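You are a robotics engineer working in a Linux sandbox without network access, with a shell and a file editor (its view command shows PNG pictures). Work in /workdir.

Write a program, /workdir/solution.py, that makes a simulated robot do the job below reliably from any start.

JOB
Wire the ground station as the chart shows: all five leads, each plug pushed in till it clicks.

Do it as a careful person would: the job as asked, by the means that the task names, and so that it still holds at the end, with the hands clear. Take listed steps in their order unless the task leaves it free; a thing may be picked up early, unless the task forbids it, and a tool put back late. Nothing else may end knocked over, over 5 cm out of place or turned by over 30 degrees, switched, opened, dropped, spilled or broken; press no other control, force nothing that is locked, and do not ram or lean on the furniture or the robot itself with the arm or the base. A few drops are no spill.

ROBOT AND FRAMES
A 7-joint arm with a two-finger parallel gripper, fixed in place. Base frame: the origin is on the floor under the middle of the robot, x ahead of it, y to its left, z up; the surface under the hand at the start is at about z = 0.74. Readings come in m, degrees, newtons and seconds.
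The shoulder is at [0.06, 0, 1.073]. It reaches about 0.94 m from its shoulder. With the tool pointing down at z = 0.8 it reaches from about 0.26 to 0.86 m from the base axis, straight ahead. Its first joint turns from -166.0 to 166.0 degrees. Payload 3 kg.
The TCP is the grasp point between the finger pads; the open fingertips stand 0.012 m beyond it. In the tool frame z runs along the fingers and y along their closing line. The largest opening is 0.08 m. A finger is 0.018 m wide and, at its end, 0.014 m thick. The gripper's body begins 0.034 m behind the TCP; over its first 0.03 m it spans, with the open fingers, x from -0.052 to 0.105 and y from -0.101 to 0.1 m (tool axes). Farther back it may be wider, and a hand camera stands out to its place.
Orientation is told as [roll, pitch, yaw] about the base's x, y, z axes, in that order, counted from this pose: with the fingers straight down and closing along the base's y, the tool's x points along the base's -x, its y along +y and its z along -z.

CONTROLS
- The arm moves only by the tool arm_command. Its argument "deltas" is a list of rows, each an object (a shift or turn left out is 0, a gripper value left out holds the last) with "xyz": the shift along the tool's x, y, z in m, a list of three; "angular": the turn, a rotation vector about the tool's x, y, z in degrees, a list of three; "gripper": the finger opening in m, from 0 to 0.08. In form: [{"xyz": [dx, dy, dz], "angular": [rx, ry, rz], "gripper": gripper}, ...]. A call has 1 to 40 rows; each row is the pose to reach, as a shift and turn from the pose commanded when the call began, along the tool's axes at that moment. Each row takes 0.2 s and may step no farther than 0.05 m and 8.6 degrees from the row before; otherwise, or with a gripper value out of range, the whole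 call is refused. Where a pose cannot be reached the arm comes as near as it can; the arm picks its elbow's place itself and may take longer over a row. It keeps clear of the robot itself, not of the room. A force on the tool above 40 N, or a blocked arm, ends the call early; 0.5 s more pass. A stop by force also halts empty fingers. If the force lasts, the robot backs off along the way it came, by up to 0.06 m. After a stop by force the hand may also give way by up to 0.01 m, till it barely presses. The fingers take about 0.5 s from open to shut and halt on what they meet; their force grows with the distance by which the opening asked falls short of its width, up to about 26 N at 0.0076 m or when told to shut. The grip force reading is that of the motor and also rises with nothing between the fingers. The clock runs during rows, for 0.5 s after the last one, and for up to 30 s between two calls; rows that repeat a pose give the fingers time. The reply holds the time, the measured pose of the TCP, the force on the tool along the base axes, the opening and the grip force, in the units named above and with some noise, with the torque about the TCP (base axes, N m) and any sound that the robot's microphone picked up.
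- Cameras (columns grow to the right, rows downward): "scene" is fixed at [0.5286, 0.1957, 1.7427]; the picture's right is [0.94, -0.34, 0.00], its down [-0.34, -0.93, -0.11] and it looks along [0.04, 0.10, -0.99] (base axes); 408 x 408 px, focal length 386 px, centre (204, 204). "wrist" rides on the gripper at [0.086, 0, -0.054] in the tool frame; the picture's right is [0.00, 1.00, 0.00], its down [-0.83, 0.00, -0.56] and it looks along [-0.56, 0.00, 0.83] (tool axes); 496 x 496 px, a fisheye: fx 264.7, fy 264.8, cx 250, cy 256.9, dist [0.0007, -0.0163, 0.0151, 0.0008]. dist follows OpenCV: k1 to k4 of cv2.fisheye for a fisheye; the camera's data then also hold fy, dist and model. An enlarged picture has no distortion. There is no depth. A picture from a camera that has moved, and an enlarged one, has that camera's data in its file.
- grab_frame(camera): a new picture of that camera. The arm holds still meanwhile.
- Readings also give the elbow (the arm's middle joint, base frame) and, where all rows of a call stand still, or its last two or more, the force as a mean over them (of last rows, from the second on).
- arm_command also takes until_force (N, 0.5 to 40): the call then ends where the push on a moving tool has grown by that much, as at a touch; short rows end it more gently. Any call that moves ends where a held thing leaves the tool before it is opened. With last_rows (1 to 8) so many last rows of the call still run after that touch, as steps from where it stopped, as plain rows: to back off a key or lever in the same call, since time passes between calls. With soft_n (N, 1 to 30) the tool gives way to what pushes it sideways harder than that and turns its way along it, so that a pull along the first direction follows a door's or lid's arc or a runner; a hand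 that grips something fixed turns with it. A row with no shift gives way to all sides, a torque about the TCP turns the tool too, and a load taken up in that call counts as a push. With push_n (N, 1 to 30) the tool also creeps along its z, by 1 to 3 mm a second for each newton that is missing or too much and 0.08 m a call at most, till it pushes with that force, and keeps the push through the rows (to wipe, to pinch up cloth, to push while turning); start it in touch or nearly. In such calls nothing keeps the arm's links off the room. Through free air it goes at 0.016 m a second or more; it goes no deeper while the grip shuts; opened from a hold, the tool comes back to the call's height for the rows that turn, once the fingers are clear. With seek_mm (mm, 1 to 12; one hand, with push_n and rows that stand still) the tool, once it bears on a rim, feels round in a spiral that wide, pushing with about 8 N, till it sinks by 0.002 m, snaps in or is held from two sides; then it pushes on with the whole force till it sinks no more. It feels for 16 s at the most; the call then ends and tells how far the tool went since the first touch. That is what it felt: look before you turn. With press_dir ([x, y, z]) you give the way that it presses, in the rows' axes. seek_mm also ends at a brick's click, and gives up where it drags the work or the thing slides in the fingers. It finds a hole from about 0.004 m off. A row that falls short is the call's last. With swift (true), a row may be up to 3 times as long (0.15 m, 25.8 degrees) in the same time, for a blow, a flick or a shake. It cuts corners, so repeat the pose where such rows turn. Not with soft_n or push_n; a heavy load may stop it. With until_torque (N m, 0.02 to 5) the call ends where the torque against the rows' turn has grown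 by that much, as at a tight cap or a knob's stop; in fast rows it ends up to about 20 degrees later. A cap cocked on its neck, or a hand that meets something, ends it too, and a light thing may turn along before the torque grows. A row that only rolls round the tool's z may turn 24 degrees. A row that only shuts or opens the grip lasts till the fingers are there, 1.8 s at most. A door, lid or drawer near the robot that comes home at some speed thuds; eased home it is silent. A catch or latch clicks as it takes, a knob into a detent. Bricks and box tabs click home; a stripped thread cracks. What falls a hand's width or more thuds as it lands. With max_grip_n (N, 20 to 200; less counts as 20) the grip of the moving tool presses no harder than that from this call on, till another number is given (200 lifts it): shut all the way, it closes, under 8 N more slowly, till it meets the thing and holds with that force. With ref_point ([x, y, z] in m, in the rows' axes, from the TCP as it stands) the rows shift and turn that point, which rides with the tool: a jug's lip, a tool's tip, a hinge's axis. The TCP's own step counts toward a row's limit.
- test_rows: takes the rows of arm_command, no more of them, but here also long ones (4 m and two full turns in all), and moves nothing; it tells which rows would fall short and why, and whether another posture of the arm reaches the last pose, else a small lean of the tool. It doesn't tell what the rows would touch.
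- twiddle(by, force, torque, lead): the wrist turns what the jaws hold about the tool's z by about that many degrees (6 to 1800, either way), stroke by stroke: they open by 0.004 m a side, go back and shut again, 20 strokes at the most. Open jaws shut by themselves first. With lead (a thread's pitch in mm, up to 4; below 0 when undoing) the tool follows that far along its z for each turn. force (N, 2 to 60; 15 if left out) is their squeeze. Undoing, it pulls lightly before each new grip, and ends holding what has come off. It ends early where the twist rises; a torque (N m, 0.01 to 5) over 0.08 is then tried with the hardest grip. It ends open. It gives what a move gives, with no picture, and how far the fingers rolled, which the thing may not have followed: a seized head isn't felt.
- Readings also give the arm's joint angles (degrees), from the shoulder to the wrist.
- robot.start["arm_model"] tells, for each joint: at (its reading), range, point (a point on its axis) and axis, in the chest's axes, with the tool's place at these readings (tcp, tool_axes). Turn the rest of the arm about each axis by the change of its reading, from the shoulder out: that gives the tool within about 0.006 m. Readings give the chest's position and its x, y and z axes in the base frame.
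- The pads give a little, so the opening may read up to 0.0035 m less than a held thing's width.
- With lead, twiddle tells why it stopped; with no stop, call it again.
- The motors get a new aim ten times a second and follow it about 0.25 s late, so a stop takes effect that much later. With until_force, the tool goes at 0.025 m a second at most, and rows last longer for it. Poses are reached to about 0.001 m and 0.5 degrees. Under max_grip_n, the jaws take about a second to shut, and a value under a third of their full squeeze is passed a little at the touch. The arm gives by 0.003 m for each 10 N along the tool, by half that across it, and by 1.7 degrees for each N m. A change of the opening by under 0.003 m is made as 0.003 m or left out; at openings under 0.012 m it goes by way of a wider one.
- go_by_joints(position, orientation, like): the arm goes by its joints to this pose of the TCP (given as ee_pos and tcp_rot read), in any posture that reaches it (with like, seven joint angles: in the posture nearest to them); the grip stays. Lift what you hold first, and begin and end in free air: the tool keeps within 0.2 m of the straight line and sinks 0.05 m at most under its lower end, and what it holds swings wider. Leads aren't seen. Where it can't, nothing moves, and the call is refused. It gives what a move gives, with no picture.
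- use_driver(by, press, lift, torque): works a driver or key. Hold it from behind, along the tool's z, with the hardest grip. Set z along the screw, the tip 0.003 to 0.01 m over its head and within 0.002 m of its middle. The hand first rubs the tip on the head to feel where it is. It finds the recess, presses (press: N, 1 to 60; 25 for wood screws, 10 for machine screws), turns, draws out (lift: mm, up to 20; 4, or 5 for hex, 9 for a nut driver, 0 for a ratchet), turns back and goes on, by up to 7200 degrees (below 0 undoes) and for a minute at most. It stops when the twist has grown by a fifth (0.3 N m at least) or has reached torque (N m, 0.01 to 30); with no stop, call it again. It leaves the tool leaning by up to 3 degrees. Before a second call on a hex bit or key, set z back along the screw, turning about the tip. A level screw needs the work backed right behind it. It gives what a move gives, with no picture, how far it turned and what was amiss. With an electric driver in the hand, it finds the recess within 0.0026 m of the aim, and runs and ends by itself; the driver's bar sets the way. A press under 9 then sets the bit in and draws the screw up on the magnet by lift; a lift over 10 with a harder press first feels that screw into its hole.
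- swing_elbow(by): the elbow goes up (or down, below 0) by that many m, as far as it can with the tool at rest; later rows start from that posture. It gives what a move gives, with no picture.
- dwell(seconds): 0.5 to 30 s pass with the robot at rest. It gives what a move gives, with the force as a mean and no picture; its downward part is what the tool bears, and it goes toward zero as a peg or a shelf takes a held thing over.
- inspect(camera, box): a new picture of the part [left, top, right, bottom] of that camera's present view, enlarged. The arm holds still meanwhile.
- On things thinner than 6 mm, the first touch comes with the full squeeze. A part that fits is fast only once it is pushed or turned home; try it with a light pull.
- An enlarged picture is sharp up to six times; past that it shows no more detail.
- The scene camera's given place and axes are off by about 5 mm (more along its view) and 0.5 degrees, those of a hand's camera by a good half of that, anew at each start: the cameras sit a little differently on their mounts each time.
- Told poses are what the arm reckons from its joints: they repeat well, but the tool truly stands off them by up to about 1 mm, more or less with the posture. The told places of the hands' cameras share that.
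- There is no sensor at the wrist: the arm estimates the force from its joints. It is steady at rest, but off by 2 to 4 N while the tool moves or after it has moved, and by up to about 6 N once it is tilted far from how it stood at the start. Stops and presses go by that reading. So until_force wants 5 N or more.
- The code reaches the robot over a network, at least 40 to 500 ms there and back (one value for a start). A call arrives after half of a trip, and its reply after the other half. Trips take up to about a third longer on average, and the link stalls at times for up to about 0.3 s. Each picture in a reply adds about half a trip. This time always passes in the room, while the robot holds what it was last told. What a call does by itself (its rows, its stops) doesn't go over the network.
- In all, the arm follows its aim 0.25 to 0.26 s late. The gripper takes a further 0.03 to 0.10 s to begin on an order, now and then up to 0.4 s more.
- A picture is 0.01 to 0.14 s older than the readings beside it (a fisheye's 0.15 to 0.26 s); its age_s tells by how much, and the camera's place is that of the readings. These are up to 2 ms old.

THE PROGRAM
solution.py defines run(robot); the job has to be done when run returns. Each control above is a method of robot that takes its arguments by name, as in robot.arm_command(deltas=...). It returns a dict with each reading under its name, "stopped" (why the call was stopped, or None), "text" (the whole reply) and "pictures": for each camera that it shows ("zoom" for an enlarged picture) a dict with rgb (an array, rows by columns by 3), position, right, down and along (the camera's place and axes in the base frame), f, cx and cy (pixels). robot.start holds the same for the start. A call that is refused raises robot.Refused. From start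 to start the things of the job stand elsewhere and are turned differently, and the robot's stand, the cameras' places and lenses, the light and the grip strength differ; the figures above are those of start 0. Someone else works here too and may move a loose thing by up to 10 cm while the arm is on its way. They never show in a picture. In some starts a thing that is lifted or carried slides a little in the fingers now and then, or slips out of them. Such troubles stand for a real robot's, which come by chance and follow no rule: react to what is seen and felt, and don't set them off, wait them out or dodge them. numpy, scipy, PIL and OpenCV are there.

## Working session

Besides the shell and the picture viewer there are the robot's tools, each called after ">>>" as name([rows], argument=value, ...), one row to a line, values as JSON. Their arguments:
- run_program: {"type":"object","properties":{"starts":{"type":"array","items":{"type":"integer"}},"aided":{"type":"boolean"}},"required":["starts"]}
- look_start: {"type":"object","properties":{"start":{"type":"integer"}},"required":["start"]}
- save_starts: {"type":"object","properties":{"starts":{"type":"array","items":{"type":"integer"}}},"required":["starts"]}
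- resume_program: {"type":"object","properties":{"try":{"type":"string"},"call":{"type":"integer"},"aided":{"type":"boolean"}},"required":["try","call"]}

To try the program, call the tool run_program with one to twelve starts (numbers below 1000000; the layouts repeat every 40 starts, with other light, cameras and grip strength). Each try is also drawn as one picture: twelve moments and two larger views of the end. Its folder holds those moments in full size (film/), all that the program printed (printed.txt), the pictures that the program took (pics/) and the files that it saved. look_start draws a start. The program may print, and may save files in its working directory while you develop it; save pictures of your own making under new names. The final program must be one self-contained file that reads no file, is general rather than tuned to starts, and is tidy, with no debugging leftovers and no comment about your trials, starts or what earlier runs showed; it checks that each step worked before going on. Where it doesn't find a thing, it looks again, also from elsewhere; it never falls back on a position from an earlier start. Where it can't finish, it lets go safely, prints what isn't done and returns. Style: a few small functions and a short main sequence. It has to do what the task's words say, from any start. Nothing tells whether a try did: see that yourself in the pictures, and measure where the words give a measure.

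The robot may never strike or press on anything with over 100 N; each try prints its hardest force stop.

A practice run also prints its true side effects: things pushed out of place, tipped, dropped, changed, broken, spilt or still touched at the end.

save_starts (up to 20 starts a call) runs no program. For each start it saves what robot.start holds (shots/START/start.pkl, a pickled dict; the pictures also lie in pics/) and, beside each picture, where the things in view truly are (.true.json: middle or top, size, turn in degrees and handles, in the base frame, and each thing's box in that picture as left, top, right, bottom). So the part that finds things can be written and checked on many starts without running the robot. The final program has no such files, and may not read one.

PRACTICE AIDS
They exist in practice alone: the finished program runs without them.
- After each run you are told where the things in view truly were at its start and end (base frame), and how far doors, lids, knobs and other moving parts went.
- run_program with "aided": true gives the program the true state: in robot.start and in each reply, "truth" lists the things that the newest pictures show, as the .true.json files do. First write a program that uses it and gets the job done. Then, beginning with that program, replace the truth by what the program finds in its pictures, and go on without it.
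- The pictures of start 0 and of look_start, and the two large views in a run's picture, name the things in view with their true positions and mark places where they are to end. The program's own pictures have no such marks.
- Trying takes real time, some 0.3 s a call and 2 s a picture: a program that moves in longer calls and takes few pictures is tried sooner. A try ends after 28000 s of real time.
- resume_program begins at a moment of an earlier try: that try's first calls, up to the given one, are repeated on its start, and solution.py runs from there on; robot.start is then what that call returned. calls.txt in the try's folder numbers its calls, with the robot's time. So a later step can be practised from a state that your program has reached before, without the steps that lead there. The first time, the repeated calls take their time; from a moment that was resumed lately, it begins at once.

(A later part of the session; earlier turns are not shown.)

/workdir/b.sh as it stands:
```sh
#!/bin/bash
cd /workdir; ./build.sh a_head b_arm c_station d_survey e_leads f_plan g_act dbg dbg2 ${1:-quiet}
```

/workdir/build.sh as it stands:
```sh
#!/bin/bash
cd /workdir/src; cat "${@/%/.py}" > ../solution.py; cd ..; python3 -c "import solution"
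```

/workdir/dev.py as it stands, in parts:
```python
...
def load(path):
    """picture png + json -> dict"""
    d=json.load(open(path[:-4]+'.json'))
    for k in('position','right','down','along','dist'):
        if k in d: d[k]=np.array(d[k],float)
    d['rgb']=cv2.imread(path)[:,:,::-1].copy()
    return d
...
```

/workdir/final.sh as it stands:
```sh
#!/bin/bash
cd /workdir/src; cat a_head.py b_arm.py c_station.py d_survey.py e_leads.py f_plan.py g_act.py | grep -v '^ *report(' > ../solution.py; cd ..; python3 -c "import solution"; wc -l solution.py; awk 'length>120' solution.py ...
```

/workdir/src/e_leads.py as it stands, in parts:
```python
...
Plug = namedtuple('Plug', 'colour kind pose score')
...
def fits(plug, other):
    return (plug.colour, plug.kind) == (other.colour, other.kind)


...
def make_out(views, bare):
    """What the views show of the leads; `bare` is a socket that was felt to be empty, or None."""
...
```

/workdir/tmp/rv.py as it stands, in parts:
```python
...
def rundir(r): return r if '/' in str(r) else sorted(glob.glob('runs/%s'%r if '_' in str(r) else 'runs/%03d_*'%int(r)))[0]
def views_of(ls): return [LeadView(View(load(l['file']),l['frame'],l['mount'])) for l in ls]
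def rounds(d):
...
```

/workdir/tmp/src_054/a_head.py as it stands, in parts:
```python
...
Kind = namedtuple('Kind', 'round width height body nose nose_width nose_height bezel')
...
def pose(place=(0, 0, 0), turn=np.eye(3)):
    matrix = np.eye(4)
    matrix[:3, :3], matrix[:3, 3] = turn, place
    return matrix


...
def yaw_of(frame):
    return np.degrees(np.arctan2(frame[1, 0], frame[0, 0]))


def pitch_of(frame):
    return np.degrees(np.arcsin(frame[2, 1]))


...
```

>>> resume_program(try="050_start231", call=579)

```text
start 231: the program ran to its end; ended at 1132 s after 168 calls; force stops 0; side effects: none; picture: runs/059_start231/film.png
truly, at the start (base frame, m): yellow lead middle [0.26, 0.454, 0.747]; yellow lead plug middle [0.292, 0.547, 0.745], turned -31.0 degrees; yellow lead plug middle [0.31, 0.535, 0.745], turned -16.0 degrees; red lead middle [0.315, 0.456, 0.744]; red lead plug middle [0.389, 0.535, 0.745], turned -61.0 degrees; red lead plug middle [0.426, 0.51, 0.745], turned -56.0 degrees; white lead middle [0.285, 0.408, 0.743]; white lead plug middle [0.354, 0.481, 0.744], turned -59.0 degrees; white lead plug middle [0.383, 0.443, 0.744], turned -59.0 degrees; blue lead middle [0.428, 0.274, 0.742]; blue lead plug middle [0.488, 0.375, 0.745], turned -42.0 degrees; blue lead plug middle [0.523, 0.342, 0.745], turned -42.0 degrees; black lead middle [0.565, 0.235, 0.742]; black lead plug middle [0.597, 0.327, 0.745], turned -33.0 degrees; black lead plug middle [0.638, 0.301, 0.745], turned -33.0 degrees
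truly, at the end (base frame, m): yellow lead middle [0.331, 0.546, 0.759]; yellow lead plug middle [0.344, 0.652, 0.776], turned -45.0 degrees; yellow lead plug middle [0.415, 0.581, 0.775], turned -45.0 degrees; red lead middle [0.384, 0.5, 0.763]; red lead plug middle [0.374, 0.617, 0.776], turned -46.0 degrees; red lead plug middle [0.515, 0.477, 0.776], turned -46.0 degrees; white lead middle [0.424, 0.47, 0.765]; white lead plug middle [0.446, 0.548, 0.777], turned -45.0 degrees; white lead plug middle [0.548, 0.445, 0.776], turned -46.0 degrees; blue lead middle [0.478, 0.37, 0.758]; blue lead plug middle [0.477, 0.514, 0.776], turned -45.0 degrees; blue lead plug middle [0.623, 0.368, 0.776], turned -45.0 degrees; black lead middle [0.556, 0.307, 0.759]; black lead plug middle [0.58, 0.412, 0.776], turned -46.0 degrees; black lead plug middle [0.66, 0.332, 0.776], turned -45.0 degrees; wiring chart middle [0.684, 0.648, 0.888], turned -52.0 degrees
r0 n15 2 yel (107,-21,28) h26 s0.97 c0.8 p7 a-2 l6 z33 | dz -0.8 F1 gap -1.0 | park (90,-59) --
r1 n38 2 yel (89,-50,4) h29 s1.28 c1.8 p4 a-6 m-10 l3 | dz 0.4 F0 gap -1.3 | own 0.80 oth 0.00 sag 0.00 dep -10.0 pus 0.87 OK
r3 n81 PRESS 7 out 1.0 pus -0.21 OK
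r3 n81 PRESS 9 out 1.0 pus 0.69 OK
r3 n81 PRESS 1 out 1.5 pus -2.1 OK
r3 n81 PRESS 2 out 2.0 pus 0.77 OK
r3 n81 PRESS 5 out 2.8 pus 1.5 OK
r3 n81 PRESS 3 out 4.9 pus 2.4 OK
10 of 10 plugs have clicked home.
rounds 8 cal 0 0.00 outs [1.0, 1.0, 1.2, 0.9, 0.5, 1.5, 0.8, 2.0, 1.1, 1.2] real 212
```

```bash
cd /workdir && cat > tmp/t_fp.py <<'EOF'
from rv import *
cv2.setNumThreads(1)
n=0
for run in sys.argv[1:]:
    R=rounds(run); S=pickle.load(open(rundir(run)+'/scenes.pkl','rb'))
    for k,(r,sc) in enumerate(zip(R,S)):
        if len(r['scan'])<6 or max(sc['outs'])<np.inf: continue
        new=make_out(views_of(r['scan']),None); n+=1
        old=[Plug(c,Kind(*kd),P,s) for c,kd,P,s in sc['plugs']]
        d=lambda p:(p.colour[:3],*(p.pose[:3,3]*1e3).round().astype(int).tolist(),'h%d p%d s%.2f'%(yaw_of(p.pose),pitch_of(p.pose),p.score))
        same=lambda p,q:fits(p,q) and np.linalg.norm((p.pose-q.pose)[:3,3])<0.004 and abs(yaw_of(p.pose)-yaw_of(q.pose))<10
        add=[d(p) for p in new.plugs if not any(same(p,q) for q in old)]; gone=[d(p) for p in old if not any(same(p,q) for q in new.plugs)]
        if add or gone: print(run,k,'+',add,'-',gone,flush=True)
print(n,'scans')
EOF
R=($(ls runs | grep -E '^04[34]_')); echo ${#R[@]}; (timeout 570 ./py tmp/t_fp.py ${R[@]:0:10} > tmp/fp1.txt 2>&1 &) ; timeout 570 ./py tmp/t_fp.py ${R[@]:12:10} > tmp/fp2.txt 2>&1; cat tmp/fp1.txt tmp/fp2.txt | cut -c1-220 | head -50
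```

```text
24
```

```bash
cd /workdir && sleep 5; cat tmp/fp1.txt tmp/fp2.txt; cat py; time ./py tmp/t_fp.py 043_start167 2>&1 | tail
```

```text
#!/bin/bash
cd /workdir; PYTHONPATH=/workdir:$PYTHONPATH exec python3 "$@"
11 scans
real	1m5.697s
user	1m4.897s
sys	0m0.944s
```

```bash
cd /workdir && ./b.sh quiet
```

```text
(no output)
```

>>> run_program(starts=[253,259,264,267,268,271,272,274,201,202,203,204])

```text
start 253: the program ran to its end; ended at 704 s after 490 calls; force stops 0; side effects: none; picture: runs/060_start253/film.png
truly, at the start (base frame, m): yellow lead middle [0.346, 0.408, 0.744]; yellow lead plug middle [0.362, 0.505, 0.745], turned -24.0 degrees; yellow lead plug middle [0.406, 0.488, 0.745], turned -24.0 degrees; red lead middle [0.342, 0.369, 0.743]; red lead plug middle [0.437, 0.437, 0.746], turned -65.0 degrees; red lead plug middle [0.457, 0.393, 0.745], turned -65.0 degrees; white lead middle [0.457, 0.271, 0.742]; white lead plug middle [0.497, 0.364, 0.744], turned -36.0 degrees; white lead plug middle [0.535, 0.335, 0.744], turned -36.0 degrees; blue lead middle [0.544, 0.214, 0.742]; blue lead plug middle [0.586, 0.324, 0.745], turned -33.0 degrees; blue lead plug middle [0.627, 0.298, 0.745], turned -33.0 degrees; black lead middle [0.623, 0.145, 0.742]; black lead plug middle [0.656, 0.237, 0.745], turned -34.0 degrees; black lead plug middle [0.696, 0.211, 0.745], turned -34.0 degrees
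truly, at the end (base frame, m): yellow lead middle [0.382, 0.481, 0.762]; yellow lead plug middle [0.415, 0.581, 0.776], turned -45.0 degrees; yellow lead plug middle [0.485, 0.511, 0.776], turned -45.0 degrees; red lead middle [0.438, 0.41, 0.757]; red lead plug middle [0.445, 0.547, 0.775], turned -45.0 degrees; red lead plug middle [0.586, 0.406, 0.776], turned -45.0 degrees; white lead middle [0.504, 0.358, 0.763]; white lead plug middle [0.517, 0.477, 0.776], turned -45.0 degrees; white lead plug middle [0.619, 0.374, 0.776], turned -45.0 degrees; blue lead middle [0.547, 0.301, 0.756]; blue lead plug middle [0.548, 0.443, 0.776], turned -45.0 degrees; blue lead plug middle [0.694, 0.298, 0.776], turned -45.0 degrees; black lead middle [0.623, 0.244, 0.761]; black lead plug middle [0.651, 0.341, 0.776], turned -45.0 degrees; black lead plug middle [0.731, 0.261, 0.775], turned -44.0 degrees; lithium cell middle [0.955, 0.014, 0.779], turned 135.0 degrees
   !! short 316 [-0.0007 -0.009  -0.0031]
r9 n331 3 whi (199,-56,5) h36 s1.05 c9.0 CABLE p8 a-46 e(29,-4,8) | dz -0.0 F-0 gap -1.2 | park (210,-69) --
r10 n354 3 whi (202,-65,6) h31 s0.96 c9.4 CABLE p4 a-57 e(13,8,8) | dz -0.1 F-1 gap -1.2 | park (239,-69) --
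10 of 10 plugs have clicked home.
rounds 16 cal 34 0.22 outs [0.5, 1.0, 0.8, 0.5, 0.9, 0.9, 0.5, 0.9, 0.7, 2.5] real 1028

start 259: the program ran to its end; ended at 702 s after 466 calls; force stops 0; side effects: none; picture: runs/060_start259/film.png
truly, at the start (base frame, m): yellow lead middle [0.191, 0.521, 0.742]; yellow lead plug middle [0.25, 0.601, 0.745], turned -50.0 degrees; yellow lead plug middle [0.281, 0.564, 0.745], turned -50.0 degrees; red lead middle [0.275, 0.515, 0.742]; red lead plug middle [0.341, 0.613, 0.745], turned -46.0 degrees; red lead plug middle [0.375, 0.578, 0.745], turned -46.0 degrees; white lead middle [0.356, 0.445, 0.742]; white lead plug middle [0.421, 0.523, 0.744], turned -53.0 degrees; white lead plug middle [0.45, 0.485, 0.744], turned -53.0 degrees; blue lead middle [0.377, 0.366, 0.742]; blue lead plug middle [0.476, 0.429, 0.745], turned -69.0 degrees; blue lead plug middle [0.492, 0.384, 0.745], turned -69.0 degrees; black lead middle [0.535, 0.236, 0.742]; black lead plug middle [0.556, 0.332, 0.745], turned -26.0 degrees; black lead plug middle [0.599, 0.311, 0.745], turned -26.0 degrees
truly, at the end (base frame, m): yellow lead middle [0.277, 0.587, 0.759]; yellow lead plug middle [0.309, 0.688, 0.776], turned -45.0 degrees; yellow lead plug middle [0.379, 0.617, 0.775], turned -45.0 degrees; red lead middle [0.336, 0.51, 0.757]; red lead plug middle [0.339, 0.653, 0.776], turned -45.0 degrees; red lead plug middle [0.479, 0.512, 0.775], turned -45.0 degrees; white lead middle [0.398, 0.466, 0.757]; white lead plug middle [0.411, 0.583, 0.775], turned -44.0 degrees; white lead plug middle [0.513, 0.48, 0.776], turned -45.0 degrees; blue lead middle [0.442, 0.405, 0.758]; blue lead plug middle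 [0.442, 0.549, 0.776], turned -45.0 degrees; blue lead plug middle [0.587, 0.404, 0.775], turned -46.0 degrees; black lead middle [0.52, 0.343, 0.761]; black lead plug middle [0.545, 0.447, 0.776], turned -45.0 degrees; black lead plug middle [0.624, 0.367, 0.775], turned -45.0 degrees; lithium cell middle [0.849, 0.12, 0.779], turned 135.0 degrees
r7 n265 7 bla (400,-37,5) h8 s0.80 c6.8 CABLE a-60 m4 | dz 0.1 F1 gap -1.7 | park (420,-109) --
r10 n351 2 yel (91,-96,6) h-49 s1.22 c0.2 a-3 | dz -0.1 F2 gap -1.4 | own 0.53 oth 0.28 park (99,-79) --
10 of 10 plugs have clicked home.
rounds 16 cal 35 0.14 outs [0.8, 0.8, 0.8, 0.5, 0.7, 0.8, 0.2, 0.5, 0.7, 0.8] real 969

start 264: the program ran to its end; ended at 716 s after 468 calls; force stops 0; side effects: none; picture: runs/060_start264/film.png
truly, at the start (base frame, m): yellow lead middle [0.405, 0.476, 0.742]; yellow lead plug middle [0.454, 0.563, 0.745], turned -43.0 degrees; yellow lead plug middle [0.489, 0.53, 0.745], turned -43.0 degrees; red lead middle [0.399, 0.381, 0.742]; red lead plug middle [0.485, 0.461, 0.745], turned -59.0 degrees; red lead plug middle [0.51, 0.42, 0.745], turned -59.0 degrees; white lead middle [0.51, 0.3, 0.742]; white lead plug middle [0.553, 0.392, 0.744], turned -38.0 degrees; white lead plug middle [0.59, 0.362, 0.744], turned -38.0 degrees; blue lead middle [0.605, 0.24, 0.742]; blue lead plug middle [0.663, 0.337, 0.745], turned -47.0 degrees; blue lead plug middle [0.704, 0.309, 0.745], turned -42.0 degrees; black lead middle [0.574, 0.185, 0.744]; black lead plug middle [0.632, 0.264, 0.745], turned -48.0 degrees; black lead plug middle [0.66, 0.23, 0.745], turned -50.0 degrees
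truly, at the end (base frame, m): yellow lead middle [0.454, 0.479, 0.763]; yellow lead plug middle [0.485, 0.581, 0.776], turned -45.0 degrees; yellow lead plug middle [0.556, 0.511, 0.776], turned -45.0 degrees; red lead middle [0.513, 0.404, 0.758]; red lead plug middle [0.516, 0.547, 0.776], turned -45.0 degrees; red lead plug middle [0.656, 0.406, 0.776], turned -45.0 degrees; white lead middle [0.569, 0.371, 0.758]; white lead plug middle [0.587, 0.477, 0.776], turned -45.0 degrees; white lead plug middle [0.689, 0.374, 0.775], turned -45.0 degrees; blue lead middle [0.621, 0.298, 0.757]; blue lead plug middle [0.619, 0.443, 0.776], turned -45.0 degrees; blue lead plug middle [0.764, 0.298, 0.776], turned -45.0 degrees; black lead middle [0.697, 0.236, 0.762]; black lead plug middle [0.721, 0.341, 0.776], turned -45.0 degrees; black lead plug middle [0.801, 0.261, 0.775], turned -45.0 degrees; wiring chart middle [0.826, 0.573, 0.888], turned -53.0 degrees
   !! short 312 [ 0.0004 -0.0091 -0.0002]
r9 n327 7 bla (302,-153,5) h74 s1.27 c6.8 CABLE a-60 m4 | dz 0.5 F2 gap -1.5 | park (360,-169) --
r10 n348 7 bla (356,-189,6) h96 s1.23 c0.2 p4 a-3 | dz 0.0 F1 gap -1.3 | own 1.00 oth 0.00 sag 0.00 dep -8.3 sag 0.00 dep -7.6 pus -4.8 OK
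10 of 10 plugs have clicked home.
rounds 15 cal 35 0.28 outs [1.5, 2.0, 1.8, 0.5, 0.8, 1.8, 1.0, 1.0, 1.2, 1.0] real 1028

start 267: the program ran to its end; ended at 944 s after 647 calls; force stops 0; side effects: none; picture: runs/060_start267/film.png
truly, at the start (base frame, m): yellow lead middle [0.395, 0.391, 0.742]; yellow lead plug middle [0.414, 0.489, 0.745], turned -25.0 degrees; yellow lead plug middle [0.457, 0.469, 0.745], turned -25.0 degrees; red lead middle [0.418, 0.419, 0.746]; red lead plug middle [0.525, 0.465, 0.745], turned -79.0 degrees; red lead plug middle [0.533, 0.418, 0.745], turned -80.0 degrees; white lead middle [0.543, 0.308, 0.742]; white lead plug middle [0.601, 0.393, 0.744], turned -47.0 degrees; white lead plug middle [0.633, 0.357, 0.744], turned -47.0 degrees; blue lead middle [0.618, 0.224, 0.743]; blue lead plug middle [0.664, 0.332, 0.745], turned -35.0 degrees; blue lead plug middle [0.703, 0.304, 0.746], turned -37.0 degrees; black lead middle [0.664, 0.203, 0.744]; black lead plug middle [0.741, 0.264, 0.745], turned -65.0 degrees; black lead plug middle [0.761, 0.221, 0.745], turned -65.0 degrees
truly, at the end (base frame, m): yellow lead middle [0.454, 0.481, 0.759]; yellow lead plug middle [0.485, 0.582, 0.776], turned -45.0 degrees; yellow lead plug middle [0.556, 0.511, 0.776], turned -45.0 degrees; red lead middle [0.512, 0.404, 0.761]; red lead plug middle [0.516, 0.547, 0.776], turned -45.0 degrees; red lead plug middle [0.656, 0.406, 0.776], turned -45.0 degrees; white lead middle [0.573, 0.361, 0.759]; white lead plug middle [0.587, 0.477, 0.776], turned -45.0 degrees; white lead plug middle [0.689, 0.374, 0.776], turned -45.0 degrees; blue lead middle [0.63, 0.294, 0.758]; blue lead plug middle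 [0.619, 0.443, 0.776], turned -44.0 degrees; blue lead plug middle [0.764, 0.298, 0.777], turned -46.0 degrees; black lead middle [0.7, 0.234, 0.761]; black lead plug middle [0.721, 0.341, 0.776], turned -45.0 degrees; black lead plug middle [0.801, 0.261, 0.776], turned -45.0 degrees; lithium cell middle [1.025, 0.014, 0.779], turned 135.0 degrees
r7 n272 2 yel (84,-83,5) h-40 s1.21 c0.2 p-4 a-4 | dz 0.2 F2 gap -1.4 | own 0.38 oth 0.44 park (100,-79) --
r9 n330 4 blu (308,-35,6) h25 s0.81 c9.8 CABLE p4 a-60 m4 e(-8,-28,8) | dz 3.5 F6 gap -4.0 MISS | --
r10 n350 4 blu (297,-63,6) h15 s0.78 c7.1 CABLE p4 a-40 m4 | dz -0.0 F2 gap -1.4 | park (309,-140) --
r12 n406 8 blu (306,-40,8) h34 s0.86 c8.0 CABLE p-8 a-90 m-16 z20 | dz -0.4 F2 gap -0.7 | park (309,-79) --
r13 n427 8 blu (309,-43,9) h34 s0.76 c7.6 CABLE p-10 a-81 m-8 z20 | dz -0.7 F4 gap -0.7 | park (359,-79) --
r14 n450 8 blu (314,-42,9) h34 s0.76 c9.0 CABLE p-12 a-52 m-4 z23 e(13,-22,0) | dz 0.7 F0 gap 0.0 | park (310,-109) <pop@459> --
r15 n473 AGAIN 7 out 3.4 sag 10.0 --
r17 n532 7 bla (333,-108,7) h45 s1.09 c0.2 p-4 a-3 | dz 0.9 F2 gap -1.1 | own 0.97 oth 0.01 sag 0.00 dep -6.5 pus -3.6 sag 0.00 dep -7.6 pus -6.1 sag 0.00 dep -9.1 sag 0.00 dep -7.3 pus 2.1 OK
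10 of 10 plugs have clicked home.
rounds 22 cal 34 0.11 outs [0.5, 0.5, 1.2, 0.3, 0.5, 0.8, 0.1, 1.2, 0.6, 1.0] real 1284

start 268: the program ran to its end; ended at 842 s after 547 calls; force stops 0; side effects: none; picture: runs/060_start268/film.png
truly, at the start (base frame, m): yellow lead middle [0.597, 0.06, 0.742]; yellow lead plug middle [0.694, 0.083, 0.745], turned -90.0 degrees; yellow lead plug middle [0.694, 0.035, 0.745], turned -90.0 degrees; red lead middle [0.646, -0.012, 0.742]; red lead plug middle [0.76, 0.015, 0.745], turned -88.0 degrees; red lead plug middle [0.762, -0.033, 0.745], turned -88.0 degrees; white lead middle [0.579, -0.035, 0.743]; white lead plug middle [0.679, -0.017, 0.744], turned -93.0 degrees; white lead plug middle [0.676, -0.065, 0.744], turned -93.0 degrees; blue lead middle [0.639, -0.257, 0.744]; blue lead plug middle [0.744, -0.203, 0.745], turned -75.0 degrees; blue lead plug middle [0.754, -0.25, 0.745], turned -76.0 degrees; black lead middle [0.637, -0.32, 0.744]; black lead plug middle [0.733, -0.308, 0.745], turned -95.0 degrees; black lead plug middle [0.73, -0.352, 0.745], turned -95.0 degrees
truly, at the end (base frame, m): yellow lead middle [0.711, 0.07, 0.759]; yellow lead plug middle [0.804, 0.118, 0.776], turned -90.0 degrees; yellow lead plug middle [0.804, 0.018, 0.776], turned -90.0 degrees; red lead middle [0.698, -0.027, 0.758]; red lead plug middle [0.801, 0.072, 0.776], turned -90.0 degrees; red lead plug middle [0.801, -0.127, 0.776], turned -90.0 degrees; white lead middle [0.71, -0.101, 0.762]; white lead plug middle [0.803, -0.028, 0.776], turned -89.0 degrees; white lead plug middle [0.802, -0.173, 0.775], turned -90.0 degrees; blue lead middle [0.712, -0.173, 0.759]; blue lead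 plug middle [0.801, -0.074, 0.776], turned -90.0 degrees; blue lead plug middle [0.801, -0.28, 0.776], turned -90.0 degrees; black lead middle [0.753, -0.256, 0.781]; black lead plug middle [0.801, -0.219, 0.775], turned 86.0 degrees; black lead plug middle [0.801, -0.332, 0.775], turned -88.0 degrees; lithium cell middle [0.785, -0.665, 0.779], turned 90.0 degrees
r5 n200 2 yel (95,-106,6) h-55 s1.19 c1.5 p4 a-3 | dz 0.4 F1 gap -1.3 | own 0.57 oth 0.18 park (110,-89) --
r8 n289 6 whi (218,-103,5) h-29 s0.74 c8.3 CABLE a-49 e(13,-8,8) | dz 0.4 F-0 gap -1.2 | park (240,-179) --
r9 n312 6 whi (253,-207,8) h-81 s1.21 c0.2 p5 a-3 | dz 0.5 F-1 gap -0.8 | bac 19.2 own 0.70 oth 0.00 sag 2.0 pus -8.9 sag 2.3 pus -0.61 OK
r10 n354 9 bla (445,-118,5) h-45 s1.18 c6.0 CABLE p5 a-39 | dz 0.4 F0 gap -1.5 | park (440,-140) --
r12 n411 7 bla (444,-66,10) h-73 s0.96 c13.7 CABLE a-87 m-8 z26 e(-25,-3,0) | dz 0.7 F2 gap -1.2 | park (469,-109) lif 1.00 --
10 of 10 plugs have clicked home.
rounds 18 cal 35 0.09 outs [0.5, 0.8, 0.5, 0.9, 0.5, 0.8, 0.4, 0.2, 1.1, 0.4] real 1218

start 271: the program ran to its end; ended at 1127 s after 745 calls; force stops 0; side effects: none; picture: runs/060_start271/film.png
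truly, at the start (base frame, m): yellow lead middle [0.26, 0.454, 0.747]; yellow lead plug middle [0.292, 0.547, 0.745], turned -31.0 degrees; yellow lead plug middle [0.31, 0.535, 0.745], turned -16.0 degrees; red lead middle [0.315, 0.456, 0.744]; red lead plug middle [0.389, 0.535, 0.745], turned -61.0 degrees; red lead plug middle [0.426, 0.51, 0.745], turned -56.0 degrees; white lead middle [0.285, 0.408, 0.743]; white lead plug middle [0.354, 0.481, 0.744], turned -59.0 degrees; white lead plug middle [0.383, 0.443, 0.744], turned -59.0 degrees; blue lead middle [0.428, 0.274, 0.742]; blue lead plug middle [0.488, 0.375, 0.745], turned -42.0 degrees; blue lead plug middle [0.523, 0.342, 0.745], turned -42.0 degrees; black lead middle [0.565, 0.235, 0.742]; black lead plug middle [0.597, 0.327, 0.745], turned -33.0 degrees; black lead plug middle [0.638, 0.301, 0.745], turned -33.0 degrees
truly, at the end (base frame, m): yellow lead middle [0.345, 0.54, 0.763]; yellow lead plug middle [0.344, 0.652, 0.776], turned -44.0 degrees; yellow lead plug middle [0.414, 0.581, 0.775], turned -45.0 degrees; red lead middle [0.393, 0.489, 0.759]; red lead plug middle [0.374, 0.617, 0.775], turned -45.0 degrees; red lead plug middle [0.515, 0.477, 0.775], turned -46.0 degrees; white lead middle [0.421, 0.454, 0.763]; white lead plug middle [0.445, 0.547, 0.775], turned -47.0 degrees; white lead plug middle [0.548, 0.445, 0.776], turned -45.0 degrees; blue lead middle [0.478, 0.37, 0.757]; blue lead plug middle [0.477, 0.514, 0.776], turned -45.0 degrees; blue lead plug middle [0.623, 0.368, 0.776], turned -46.0 degrees; black lead middle [0.556, 0.307, 0.758]; black lead plug middle [0.58, 0.411, 0.775], turned -46.0 degrees; black lead plug middle [0.66, 0.332, 0.775], turned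 -45.0 degrees; wiring chart middle [0.684, 0.648, 0.888], turned -52.0 degrees
r3 n137 8 blu (341,-98,5) h-38 s1.06 c2.8 p4 a-2 m-10 e(-10,-9,4) | dz 0.6 F3 gap -0.7 | bac 23.4 own 0.95 oth 0.00 sag 0.00 pus -9.1 sag 0.00 pus -10.1 sag 0.00 pus -2.4 OK
r7 n285 6 whi (223,-53,5) h-22 s0.98 c8.4 CABLE a-50 e(-14,-6,8) | dz 0.6 F2 gap -1.1 | park (169,-99) --
   !! call 349 stopped in row 4: the held thing left the tool; the commanded pose is now the measured one [0.6, -0.4, 1.3]
r9 n341 0 yel (24,-110,5) h48 s1.29 c6.0 p6 a1 z17 e(-19,17,0) | dz 1.4 F2 gap -1.8 | own 0.54 oth 0.05 --
r10 n363 0 yel (38,-118,5) h50 s1.20 c6.4 CABLE p6 a-48 | dz 0.6 F1 gap -1.1 | park (69,-159) --
r12 n418 2 yel (72,-69,5) h59 s0.98 c14.9 CABLE p-6 a-86 m-40 | dz 0.5 F1 gap 0.6 MISS | --
r13 n437 2 yel (74,-69,6) h56 s0.98 c8.0 CABLE p-6 a-79 m-24 z20 | dz -0.5 F1 gap 0.2 | park (29,-99) <pop@444> --
r14 n458 3 whi (132,-19,7) h-9 s1.06 c2.2 p-4 a-3 m10 l10 | dz 0.2 F4 gap -0.7 | own 0.68 oth 0.00 sag 0.00 pus -4.6 sag 0.00 pus -2.0 OK
r15 n501 2 yel (73,-72,6) h56 s1.05 c11.7 CABLE p-8 a-59 e(-16,-25,8) | dz 6.1 F5 gap 8.6 MISS | --
r16 n522 2 yel (89,-84,7) h65 s1.23 c10.1 CABLE a-58 m-20 z17 | dz 1.0 F3 gap -0.8 | park (20,-99) --
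r17 n545 2 yel (67,-83,8) h59 s1.25 c9.0 a-3 m-32 e(12,-22,4) | dz 3.7 F5 gap -10.0 MISS | --
r18 n568 2 yel (44,-82,6) h78 s1.15 c10.2 CABLE p4 a-39 m-40 e(8,-11,5) | dz 0.3 F2 gap -1.1 | park (80,-99) --
   !! short 607 [-0.     -0.0079 -0.0062]
   !! short 608 [ 0.0003 -0.0105 -0.009 ]
r19 n591 2 yel (91,-77,7) h25 s1.11 c4.0 p-8 a-1 m-10 e(6,-25,4) | dz 3.5 F3 gap -1.4 | bac 36.7 own 0.75 oth 0.03 sag 0.00 dep -18.5 sag 0.00 dep -7.2 pus 0.41 park (90,-119) --
10 of 10 plugs have clicked home.
rounds 25 cal 35 0.20 outs [0.5, 0.5, 1.5, 1.8, 1.0, 0.7, 0.5, 0.8, 1.1, 1.8] real 1702

start 272: the program ran to its end; ended at 831 s after 474 calls; force stops 0; side effects: none; picture: runs/060_start272/film.png
truly, at the start (base frame, m): yellow lead middle [0.344, 0.359, 0.742]; yellow lead plug middle [0.366, 0.456, 0.745], turned -27.0 degrees; yellow lead plug middle [0.409, 0.434, 0.745], turned -27.0 degrees; red lead middle [0.39, 0.278, 0.742]; red lead plug middle [0.443, 0.383, 0.745], turned -39.0 degrees; red lead plug middle [0.481, 0.353, 0.745], turned -39.0 degrees; white lead middle [0.487, 0.238, 0.742]; white lead plug middle [0.531, 0.33, 0.744], turned -39.0 degrees; white lead plug middle [0.568, 0.299, 0.744], turned -39.0 degrees; blue lead middle [0.554, 0.151, 0.742]; blue lead plug middle [0.593, 0.26, 0.745], turned -31.0 degrees; blue lead plug middle [0.636, 0.237, 0.745], turned -33.0 degrees; black lead middle [0.605, 0.107, 0.742]; black lead plug middle [0.65, 0.195, 0.745], turned -42.0 degrees; black lead plug middle [0.685, 0.162, 0.745], turned -41.0 degrees
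truly, at the end (base frame, m): yellow lead middle [0.383, 0.41, 0.76]; yellow lead plug middle [0.415, 0.511, 0.776], turned -45.0 degrees; yellow lead plug middle [0.485, 0.44, 0.776], turned -45.0 degrees; red lead middle [0.441, 0.333, 0.758]; red lead plug middle [0.445, 0.476, 0.775], turned -45.0 degrees; red lead plug middle [0.585, 0.335, 0.775], turned -45.0 degrees; white lead middle [0.505, 0.288, 0.759]; white lead plug middle [0.517, 0.407, 0.776], turned -45.0 degrees; white lead plug middle [0.619, 0.303, 0.776], turned -45.0 degrees; blue lead middle [0.549, 0.228, 0.758]; blue lead plug middle [0.548, 0.373, 0.776], turned -45.0 degrees; blue lead plug middle [0.694, 0.227, 0.776], turned -45.0 degrees; black lead middle [0.627, 0.166, 0.758]; black lead plug middle [0.651, 0.27, 0.775], turned -46.0 degrees; black lead plug middle [0.731, 0.19, 0.776], turned -45.0 degrees; lithium cell middle [0.955, -0.057, 0.779], turned 135.0 degrees
r2 n106 2 yel (62,-50,5) h-18 s1.24 c0.8 p4 a-2 l6 | dz 0.2 F1 gap -1.2 | own 0.73 oth 0.00 sag 0.00 dep -13.8 sag 0.00 dep -10.6 pus -1.17 OK
r3 n147 7 bla (378,-53,4) h22 s1.14 c6.0 CABLE a-40 m4 | dz 0.1 F-1 gap -1.1 | park (400,-79) --
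r8 n295 8 blu (344,-46,5) h-29 s0.93 c6.4 CABLE a-50 m-4 | dz 0.6 F1 gap -1.1 | park (319,-109) --
10 of 10 plugs have clicked home.
rounds 16 cal 34 0.13 outs [0.8, 1.0, 1.0, 0.5, 0.8, 0.9, 0.1, 1.8, 0.8, 1.5] real 1049

start 274: the program ran to its end; ended at 774 s after 508 calls; force stops 0; side effects: none; picture: runs/060_start274/film.png
truly, at the start (base frame, m): yellow lead middle [0.266, 0.518, 0.742]; yellow lead plug middle [0.323, 0.6, 0.745], turned -49.0 degrees; yellow lead plug middle [0.355, 0.564, 0.745], turned -49.0 degrees; red lead middle [0.333, 0.414, 0.744]; red lead plug middle [0.373, 0.526, 0.745], turned -27.0 degrees; red lead plug middle [0.405, 0.502, 0.745], turned -30.0 degrees; white lead middle [0.361, 0.372, 0.742]; white lead plug middle [0.44, 0.447, 0.744], turned -55.0 degrees; white lead plug middle [0.45, 0.397, 0.744], turned -53.0 degrees; blue lead middle [0.488, 0.285, 0.742]; blue lead plug middle [0.557, 0.377, 0.745], turned -42.0 degrees; blue lead plug middle [0.592, 0.344, 0.745], turned -42.0 degrees; black lead middle [0.481, 0.192, 0.742]; black lead plug middle [0.528, 0.278, 0.745], turned -42.0 degrees; black lead plug middle [0.563, 0.245, 0.745], turned -42.0 degrees
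truly, at the end (base frame, m): yellow lead middle [0.312, 0.552, 0.76]; yellow lead plug middle [0.344, 0.652, 0.776], turned -45.0 degrees; yellow lead plug middle [0.415, 0.582, 0.776], turned -45.0 degrees; red lead middle [0.377, 0.479, 0.768]; red lead plug middle [0.374, 0.617, 0.775], turned 146.0 degrees; red lead plug middle [0.515, 0.477, 0.776], turned 135.0 degrees; white lead middle [0.432, 0.432, 0.759]; white lead plug middle [0.446, 0.548, 0.776], turned -45.0 degrees; white lead plug middle [0.548, 0.445, 0.776], turned -45.0 degrees; blue lead middle [0.474, 0.375, 0.758]; blue lead plug middle [0.477, 0.514, 0.776], turned -45.0 degrees; blue lead plug middle [0.622, 0.368, 0.776], turned -47.0 degrees; black lead middle [0.555, 0.307, 0.762]; black lead plug middle [0.58, 0.412, 0.776], turned -45.0 degrees; black lead plug middle [0.66, 0.332, 0.776], turned -45.0 degrees; lithium cell middle [0.884, 0.085, 0.779], turned 135.0 degrees
r0 n38 0 yel (21,-65,5) h-5 s1.27 c0.2 p3 a-3 | dz -0.2 F2 gap -1.4 | own 0.86 oth 0.00 sag 0.86 dep -13.6 sag 1.2 dep -13.5 sag 1.2 dep -13.4 sag 2.2 dep -13.4 sag 2.0 dep -13.2 sag 1.6 dep -13.1 sag 2.0 dep -12.7 park (9,-79) --
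r7 n311 5 red (131,-78,5) h-7 s1.22 c2.0 a-3 e(-1,-13,4) | dz 0.6 F2 gap -1.3 | own 0.86 oth 0.00 sag 0.00 dep -7.8 sag 0.00 dep -6.0 pus 1.5 OK
10 of 10 plugs have clicked home.
rounds 15 cal 35 0.12 outs [0.8, 1.0, 0.8, 0.5, 0.5, 1.2, 0.1, 0.2, 0.5, 0.8] real 1076

start 201: the program ran to its end; ended at 688 s after 460 calls; force stops 0; side effects: none; picture: runs/060_start201/film.png
truly, at the start (base frame, m): yellow lead middle [0.204, 0.518, 0.742]; yellow lead plug middle [0.234, 0.613, 0.745], turned -31.0 degrees; yellow lead plug middle [0.275, 0.588, 0.745], turned -31.0 degrees; red lead middle [0.255, 0.478, 0.744]; red lead plug middle [0.3, 0.579, 0.746], turned 164.0 degrees; red lead plug middle [0.337, 0.558, 0.745], turned 127.0 degrees; white lead middle [0.332, 0.441, 0.742]; white lead plug middle [0.423, 0.489, 0.744], turned -74.0 degrees; white lead plug middle [0.433, 0.443, 0.744], turned -77.0 degrees; blue lead middle [0.484, 0.3, 0.742]; blue lead plug middle [0.508, 0.414, 0.745], turned -24.0 degrees; blue lead plug middle [0.552, 0.395, 0.745], turned -24.0 degrees; black lead middle [0.518, 0.191, 0.742]; black lead plug middle [0.519, 0.289, 0.745], turned -15.0 degrees; black lead plug middle [0.566, 0.277, 0.745], turned -15.0 degrees
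truly, at the end (base frame, m): yellow lead middle [0.277, 0.587, 0.759]; yellow lead plug middle [0.309, 0.688, 0.776], turned -45.0 degrees; yellow lead plug middle [0.379, 0.617, 0.776], turned -45.0 degrees; red lead middle [0.337, 0.509, 0.761]; red lead plug middle [0.479, 0.512, 0.775], turned 135.0 degrees; red lead plug middle [0.339, 0.653, 0.776], turned 135.0 degrees; white lead middle [0.397, 0.467, 0.759]; white lead plug middle [0.411, 0.583, 0.776], turned -45.0 degrees; white lead plug middle [0.513, 0.48, 0.776], turned -45.0 degrees; blue lead middle [0.442, 0.405, 0.759]; blue lead plug middle [0.442, 0.549, 0.776], turned -45.0 degrees; blue lead plug middle [0.587, 0.404, 0.776], turned -48.0 degrees; black lead middle [0.522, 0.342, 0.759]; black lead plug middle [0.545, 0.447, 0.776], turned -45.0 degrees; black lead plug middle [0.625, 0.367, 0.776], turned -45.0 degrees; wiring chart middle [0.655, 0.684, 0.888], turned -38.0 degrees
r1 n68 3 whi (219,-53,5) h22 s1.19 c0.8 a-3 m-10 l3 | dz 0.8 F2 gap -0.8 | own 0.93 oth 0.00 sag 0.00 pus -6.4 sag 0.00 pus -5.9 sag 0.00 pus -0.42 OK
r2 n120 4 blu (334,-63,6) h19 s0.90 c0.2 a-3 | dz 0.3 F4 gap -0.7 | own 0.99 oth 0.00 sag 4.5 park (330,-79) --
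10 of 10 plugs have clicked home.
rounds 15 cal 35 0.12 outs [0.8, 1.0, 0.8, 0.5, 0.5, 1.0, 0.5, 1.0, 1.3, 1.5] real 969

start 202: the program ran to its end; ended at 643 s after 449 calls; force stops 0; side effects: none; picture: runs/060_start202/film.png
truly, at the start (base frame, m): yellow lead middle [0.406, 0.464, 0.742]; yellow lead plug middle [0.455, 0.551, 0.745], turned -43.0 degrees; yellow lead plug middle [0.49, 0.518, 0.745], turned -43.0 degrees; red lead middle [0.434, 0.365, 0.742]; red lead plug middle [0.487, 0.47, 0.745], turned -39.0 degrees; red lead plug middle [0.525, 0.44, 0.745], turned -39.0 degrees; white lead middle [0.541, 0.288, 0.742]; white lead plug middle [0.593, 0.375, 0.744], turned -44.0 degrees; white lead plug middle [0.627, 0.341, 0.744], turned -44.0 degrees; blue lead middle [0.615, 0.241, 0.745]; blue lead plug middle [0.676, 0.341, 0.745], turned -43.0 degrees; blue lead plug middle [0.711, 0.308, 0.745], turned -43.0 degrees; black lead middle [0.59, 0.174, 0.744]; black lead plug middle [0.636, 0.26, 0.745], turned -41.0 degrees; black lead plug middle [0.672, 0.228, 0.745], turned -42.0 degrees
truly, at the end (base frame, m): yellow lead middle [0.454, 0.48, 0.763]; yellow lead plug middle [0.485, 0.581, 0.776], turned -45.0 degrees; yellow lead plug middle [0.556, 0.511, 0.776], turned -45.0 degrees; red lead middle [0.513, 0.403, 0.757]; red lead plug middle [0.515, 0.546, 0.775], turned -45.0 degrees; red lead plug middle [0.656, 0.406, 0.776], turned -45.0 degrees; white lead middle [0.57, 0.365, 0.757]; white lead plug middle [0.587, 0.477, 0.776], turned -45.0 degrees; white lead plug middle [0.689, 0.374, 0.775], turned -45.0 degrees; blue lead middle [0.621, 0.298, 0.761]; blue lead plug middle [0.619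, 0.443, 0.776], turned -45.0 degrees; blue lead plug middle [0.764, 0.298, 0.776], turned -45.0 degrees; black lead middle [0.697, 0.236, 0.763]; black lead plug middle [0.721, 0.341, 0.776], turned -45.0 degrees; black lead plug middle [0.801, 0.261, 0.776], turned -45.0 degrees; wiring chart middle [0.82, 0.602, 0.888], turned -51.0 degrees
10 of 10 plugs have clicked home.
rounds 15 cal 35 0.14 outs [1.0, 1.5, 1.5, 0.5, 0.2, 1.8, 0.5, 1.0, 1.1, 0.9] real 910

start 203: the program ran to its end; ended at 826 s after 554 calls; force stops 0; side effects: none; picture: runs/060_start203/film.png
truly, at the start (base frame, m): yellow lead middle [0.209, 0.56, 0.742]; yellow lead plug middle [0.275, 0.634, 0.745], turned -56.0 degrees; yellow lead plug middle [0.302, 0.594, 0.745], turned -56.0 degrees; red lead middle [0.24, 0.465, 0.742]; red lead plug middle [0.319, 0.552, 0.745], turned -54.0 degrees; red lead plug middle [0.347, 0.513, 0.745], turned -54.0 degrees; white lead middle [0.345, 0.393, 0.742]; white lead plug middle [0.375, 0.488, 0.744], turned -27.0 degrees; white lead plug middle [0.417, 0.466, 0.744], turned -27.0 degrees; blue lead middle [0.405, 0.325, 0.754]; blue lead plug middle [0.475, 0.412, 0.745], turned -61.0 degrees; blue lead plug middle [0.498, 0.37, 0.745], turned -61.0 degrees; black lead middle [0.311, 0.293, 0.743]; black lead plug middle [0.379, 0.363, 0.745], turned -57.0 degrees; black lead plug middle [0.405, 0.322, 0.746], turned -60.0 degrees
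truly, at the end (base frame, m): yellow lead middle [0.276, 0.588, 0.759]; yellow lead plug middle [0.309, 0.688, 0.776], turned -45.0 degrees; yellow lead plug middle [0.379, 0.617, 0.776], turned -46.0 degrees; red lead middle [0.335, 0.51, 0.762]; red lead plug middle [0.339, 0.653, 0.776], turned -45.0 degrees; red lead plug middle [0.48, 0.512, 0.776], turned -45.0 degrees; white lead middle [0.395, 0.469, 0.76]; white lead plug middle [0.411, 0.583, 0.776], turned -45.0 degrees; white lead plug middle [0.513, 0.48, 0.776], turned -45.0 degrees; blue lead middle [0.453, 0.402, 0.764]; blue lead plug middle [0.442, 0.549, 0.776], turned -45.0 degrees; blue lead plug middle [0.587, 0.404, 0.776], turned -46.0 degrees; black lead middle [0.581, 0.344, 0.767]; black lead plug middle [0.545, 0.447, 0.776], turned -45.0 degrees; black lead plug middle [0.624, 0.367, 0.776], turned -45.0 degrees; wiring chart middle [0.689, 0.652, 0.888], turned -57.0 degrees
r9 n331 9 bla (280,-122,4) h50 s1.05 c9.3 a-3 m20 z17 e(24,-8,0) | dz 1.0 F5 gap -6.7 MISS | --
r10 n351 9 bla (256,-121,6) h70 s0.92 c13.6 a-3 m-32 z17 e(-16,20,0) | dz 0.2 F1 gap -1.4 | own 0.56 oth 0.19 park (260,-89) --
r11 n373 9 bla (256,-89,3) h85 s1.03 c9.7 CABLE a-40 m-44 e(9,-10,5) | dz 3.8 F10 gap -4.0 MISS | --
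r12 n393 9 bla (264,-45,5) h55 s0.98 c9.1 CABLE p3 a-108 m-12 z23 | dz -0.3 F2 gap -1.5 | park (300,-99) lif 1.00 --
   !! short 472 [ 0.0028 -0.0091 -0.0041]
r13 n418 9 bla (302,-71,6) h55 s0.97 c6.7 p-8 a-8 m-20 l10 e(-2,-15,13) | dz 0.2 F2 gap -1.1 | bac 13.3 own 0.89 oth 0.00 sag 2.6 dep -7.9 sag 1.8 dep -8.6 sag 2.6 dep -10.2 sag 1.05 dep -10.8 sag 1.4 dep -7.4 pus 1.9 OK
10 of 10 plugs have clicked home.
rounds 18 cal 33 0.16 outs [1.8, 1.2, 1.0, 0.5, 1.2, 0.7, 0.5, 0.2, 0.8, 0.8] real 1264

start 204: the program ran to its end; ended at 661 s after 428 calls; force stops 0; side effects: none; picture: runs/060_start204/film.png
truly, at the start (base frame, m): yellow lead middle [0.253, 0.537, 0.742]; yellow lead plug middle [0.312, 0.618, 0.745], turned -48.0 degrees; yellow lead plug middle [0.339, 0.585, 0.745], turned -48.0 degrees; red lead middle [0.273, 0.504, 0.744]; red lead plug middle [0.385, 0.543, 0.745], turned -76.0 degrees; red lead plug middle [0.388, 0.507, 0.745], turned -78.0 degrees; white lead middle [0.335, 0.376, 0.742]; white lead plug middle [0.399, 0.455, 0.744], turned -52.0 degrees; white lead plug middle [0.428, 0.416, 0.744], turned -52.0 degrees; blue lead middle [0.443, 0.315, 0.742]; blue lead plug middle [0.526, 0.398, 0.745], turned -57.0 degrees; blue lead plug middle [0.552, 0.358, 0.745], turned -57.0 degrees; black lead middle [0.457, 0.204, 0.742]; black lead plug middle [0.533, 0.265, 0.745], turned -65.0 degrees; black lead plug middle [0.553, 0.222, 0.745], turned -65.0 degrees
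truly, at the end (base frame, m): yellow lead middle [0.308, 0.558, 0.758]; yellow lead plug middle [0.344, 0.652, 0.776], turned -45.0 degrees; yellow lead plug middle [0.414, 0.582, 0.776], turned -45.0 degrees; red lead middle [0.371, 0.475, 0.757]; red lead plug middle [0.374, 0.617, 0.775], turned -45.0 degrees; red lead plug middle [0.515, 0.477, 0.776], turned -45.0 degrees; white lead middle [0.429, 0.436, 0.76]; white lead plug middle [0.446, 0.548, 0.776], turned -45.0 degrees; white lead plug middle [0.548, 0.445, 0.777], turned -46.0 degrees; blue lead middle [0.478, 0.369, 0.759]; blue lead plug middle [0.477, 0.514, 0.776], turned -45.0 degrees; blue lead plug middle [0.623, 0.368, 0.776], turned -45.0 degrees; black lead middle [0.556, 0.307, 0.758]; black lead plug middle [0.58, 0.412, 0.775], turned -46.0 degrees; black lead plug middle [0.66, 0.332, 0.775], turned -45.0 degrees; lithium cell middle [0.884, 0.085, 0.779], turned 135.0 degrees
r9 n320 7 bla (363,-84,5) h43 s1.11 c1.1 a-3 l6 | dz 0.0 F1 gap -1.1 | own 0.57 oth 0.36 park (350,-69) --
10 of 10 plugs have clicked home.
rounds 15 cal 34 0.15 outs [0.9, 0.8, 0.8, 0.6, 0.5, 0.8, 0.1, 0.2, 0.5, 0.6] real 960
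```

```bash
cd /workdir && cp -r src tmp/src_060 && python3 - <<'EOF'
s=open('/workdir/src/d_survey.py').read().rstrip('\n')+'\n'; open('/workdir/src/d_survey.py','w').write(s)
EOF
./final.sh; diff tmp/final_050.py solution.py
```

```text
1252 solution.py
411d410
< 
490a490,494
> def dangling(plug):
>     """Whether the plug hangs in the air."""
>     return plug.pose[2, 3] > 0.02
> 
> 
598,599c602,603
< def find_plugs(views, flat, floor, cables, sockets):
<     """Plugs for the given sockets that lie at a level grid of millimetres, the likeliest first."""
---
> def likely_plugs(views, flat, floor, cables, sockets):
>     """Whatever looks like a plug for one of the sockets, at a level grid of millimetres."""
602c606
<     headings, found = np.arange(-180, 180, 5), []
---
>     headings = np.arange(-180, 180, 5)
614c618
<             found.append(facing(cables[colour], Plug(colour, kind, place, scores.max())))
---
>             yield facing(cables[colour], Plug(colour, kind, place, scores.max()))
615a620,627
> 
> 
> def find_plugs(views, field, floor, cables, empty):
>     """The plugs for the empty sockets, on the table or hanging over it, the likeliest first."""
>     found = list(likely_plugs(views, field + 5 * MM * Z, floor, cables, empty))
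>     found += [plug._replace(score=plug.score - 0.2)
>               for plug in likely_plugs(views, field + 25 * MM * Z, floor, cables, empty)
>               if plug.score > 0.85 and not any(overlap(seated(each), plug) for each in SOCKETS if each not in empty)]
618c630
<         wanted = sum(fits(plug, socket) for socket in sockets) > sum(fits(plug, other) for other in plugs)
---
>         wanted = sum(fits(plug, socket) for socket in empty) > sum(fits(plug, other) for other in plugs)
692c704
<     return Scene(points, colours, find_plugs(views, field + 5 * MM * Z, floor, cables, empty), outs)
---
>     return Scene(points, colours, find_plugs(views, field, floor, cables, empty), outs)
784a797
>     level = plug.pose[2, 3] - 0.009 if dangling(plug) else 0
786c799
<         place = apply(plug.pose, along * MM * Y) * (1, 1, 0) + rise * MM * Z
---
>         place = apply(plug.pose, along * MM * Y) * (1, 1, 0) + (level + rise * MM) * Z
828c841
<                   for loose in scene.plugs if loose.colour != plug.colour)
---
>                   * (5 if loose.colour == 'white' else 2) for loose in scene.plugs if loose.colour != plug.colour)
830c843
<         return 2 * covered
---
>         return covered
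833c846
<     return 2 * covered + 70 * way + 15 * (other == SOCKETS[0]) + 5 * (other == SOCKETS[-1])
---
>     return covered + 70 * way + 15 * (other == SOCKETS[0]) + 5 * (other == SOCKETS[-1])
916a930,933
> def holds(arm, width):
>     return -2.5 * MM < arm.gap - width < 0.5 * MM
> 
> 
921c938
<     return -2.5 * MM < arm.gap - width < 0.5 * MM
---
>     return holds(arm, width)
929,934c946,948
< def flatten(arm, plug):
<     """Holds a propped plug lightly and presses it flat on the table."""
<     low = arm.command
<     on_its_nose = 3 * MM - (plug.kind.body / 2 + plug.kind.nose + 3 * MM) * plug.pose[2, 1]
<     arm.move(at_height(low, max(max(plug.pose[2, 3], on_its_nose) + FINGERTIP - 4 * MM, low[2, 3])))
<     arm.move(arm.command, grip=plug.kind.width - 1.5 * MM)
---
> def press_down(arm):
>     """Presses what the fingers hold on to the table."""
>     low = at_height(arm.command, FINGERTIP - 5 * MM)
936c950
<         arm.move(at_height(low, FINGERTIP - 5 * MM), step=0.002, until_force=force)
---
>         arm.move(low, step=0.002, until_force=force)
942,944c956,992
< def take(arm, grasp):
<     """Takes hold of a loose plug or its cable; tells whether that worked."""
<     if not reach_for(arm, grasp):
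---
> def flatten(arm, plug):
>     """Holds a propped plug lightly and presses it flat on the table."""
>     on_its_nose = 3 * MM - (plug.kind.body / 2 + plug.kind.nose + 3 * MM) * plug.pose[2, 1]
>     arm.move(at_height(arm.command, max(max(plug.pose[2, 3], on_its_nose) + FINGERTIP - 4 * MM, arm.command[2, 3])))
>     arm.move(arm.command, grip=plug.kind.width - 1.5 * MM)
>     press_down(arm)
> 
> 
> def look_at_held(arm, plug):
>     return LeadView(arm.look(apply(plug.pose, corners((0, 0, -0.004), (0.02, 0.028, 0.012)))))
> 
> 
> def on_edge(arm, kind):
>     """Whether the gap of the shut fingers tells of a flat plug that its cable has rolled up on its edge."""
>     return (not kind.round and kind.height - 1.5 * MM < arm.gap < kind.width + 1.6 * MM
>             and not -1.8 * MM < arm.gap - kind.width < -0.45 * MM)
> 
> 
> def sight_held(arm, plug):
>     """The held plug, put level where a picture shows it, and the side of it that is rolled up (or 0)."""
>     kind = plug.kind
>     plug = plug._replace(pose=pose(arm.measured[:3, 3] * (1, 1, 0), euler('z', heading_of(arm.measured))))
>     moves = [pose((0, along * MM, abs(turn[2]) @ (kind.width, 0, kind.height) / 2), turn)
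>              for turn in (euler('y', roll) for roll in range(-75, 76, 15)) for along in range(-6, 13)]
>     move = best_outline([look_at_held(arm, plug)], plug, plug_parts(kind), moves)
>     return plug._replace(pose=plug.pose @ pose((0, move[1, 3], kind.height / 2))), np.sign(move[2, 0])
> 
> 
> def roll_down(arm, scene, plug, side):
>     """Takes the plug aslant in a light grip and draws it along the table, so that its raised side comes down."""
>     width, axis = plug.kind.width, at_height(plug.pose, plug.kind.width / 2)
>     opening, tilt = width + 8 * MM, 16
>     rise = (opening / 2 + FINGER_THICK) * np.sin(np.radians(tilt)) - 0.8 * MM
>     low = low_hand(apply(plug.pose, -2 * MM * Y) * (1, 1, 0), yaw_of(plug.pose), lean_of(arm.command))
>     tilted = axis @ pose(turn=euler('y', -tilt * side)) @ np.linalg.inv(axis) @ shifted(low, rise * Z)
>     path = [shifted(low, far * side * axis[:3, 0] + up * Z) for far, up in ((0.003, rise - MM), (0.022, 0))]
>     if not all(has_room(arm, walls(scene), each, opening) for each in (tilted, *path)):
946,948c994,1010
<     if propped(grasp.plug) and not grasp.by_cable:
<         flatten(arm, grasp.plug)
<     return shut_on(arm, CABLE if grasp.by_cable else grasp.plug.kind.width)
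---
>     arm.move(arm.command, grip=opening)
>     arm.move(tilted, rest=1)
>     arm.move(arm.command, rest=1, grip=width - 0.3 * MM)
>     arm.move(*path, step=1.5 * MM, until_force=20)
>     arm.move(pose(arm.measured[:3, 3], low[:3, :3]))
>     shut_on(arm, width)
>     press_down(arm)
>     return True
> 
> 
> def lay_flat(arm, scene, plug):
>     """Brings a held plug down from its edge; gives it as it then lies."""
>     plug, side = sight_held(arm, plug)
>     for _ in range(3):
>         if side and on_edge(arm, plug.kind) and roll_down(arm, scene, plug, side):
>             plug, side = sight_held(arm, plug)
>     return plug
960a1023,1037
> def take(arm, scene, grasp):
>     """Takes hold of a loose plug or its cable; gives the plug as it then lies, or None if that failed."""
>     plug = grasp.plug
>     if not reach_for(arm, grasp):
>         return None
>     if grasp.by_cable:
>         return plug if shut_on(arm, CABLE) else None
>     if propped(plug) and not dangling(plug):
>         flatten(arm, plug)
>     taken = shut_on(arm, plug.kind.width)
>     if on_edge(arm, plug.kind) and off_the_table(arm) < 3 * MM:
>         return lay_flat(arm, scene, plug)
>     return lying_in_hand(arm, plug) if taken else None
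> 
> 
974,977d1050
< def look_at_held(arm, plug):
<     return LeadView(arm.look(apply(plug.pose, corners((0, 0, -0.004), (0.02, 0.028, 0.012)))))
< 
< 
1058c1131,1132
<     if not take(arm, grasp):
---
>     plug = take(arm, scene, grasp)
>     if plug is None:
1063c1137
<         draw_clear(arm, scene, grasp.plug, start, tries)
---
>         draw_clear(arm, scene, plug, start, tries)
1065d1138
<     plug = lying_in_hand(arm, grasp.plug)
1067c1140
<     aslant = propped(grasp.plug) and off_the_table(arm) > 2 * MM
---
>     aslant = not holds(arm, plug.kind.width) or (propped(grasp.plug) and off_the_table(arm) > 2 * MM)
```

```bash
cd /workdir && cp solution.py tmp/final_061.py && grep -nE "report|print\(|pickle|open\(" solution.py
```

```text
1245:            print('The ground station was not found.')
1247:        print(f'The robot refused a call: {refusal}')
1251:            print(f'Not done: the {socket.colour} lead is not plugged into {socket.name}.')
1252:    print(f'{len(clicked)} of {len(SOCKETS)} plugs have clicked home.')
```

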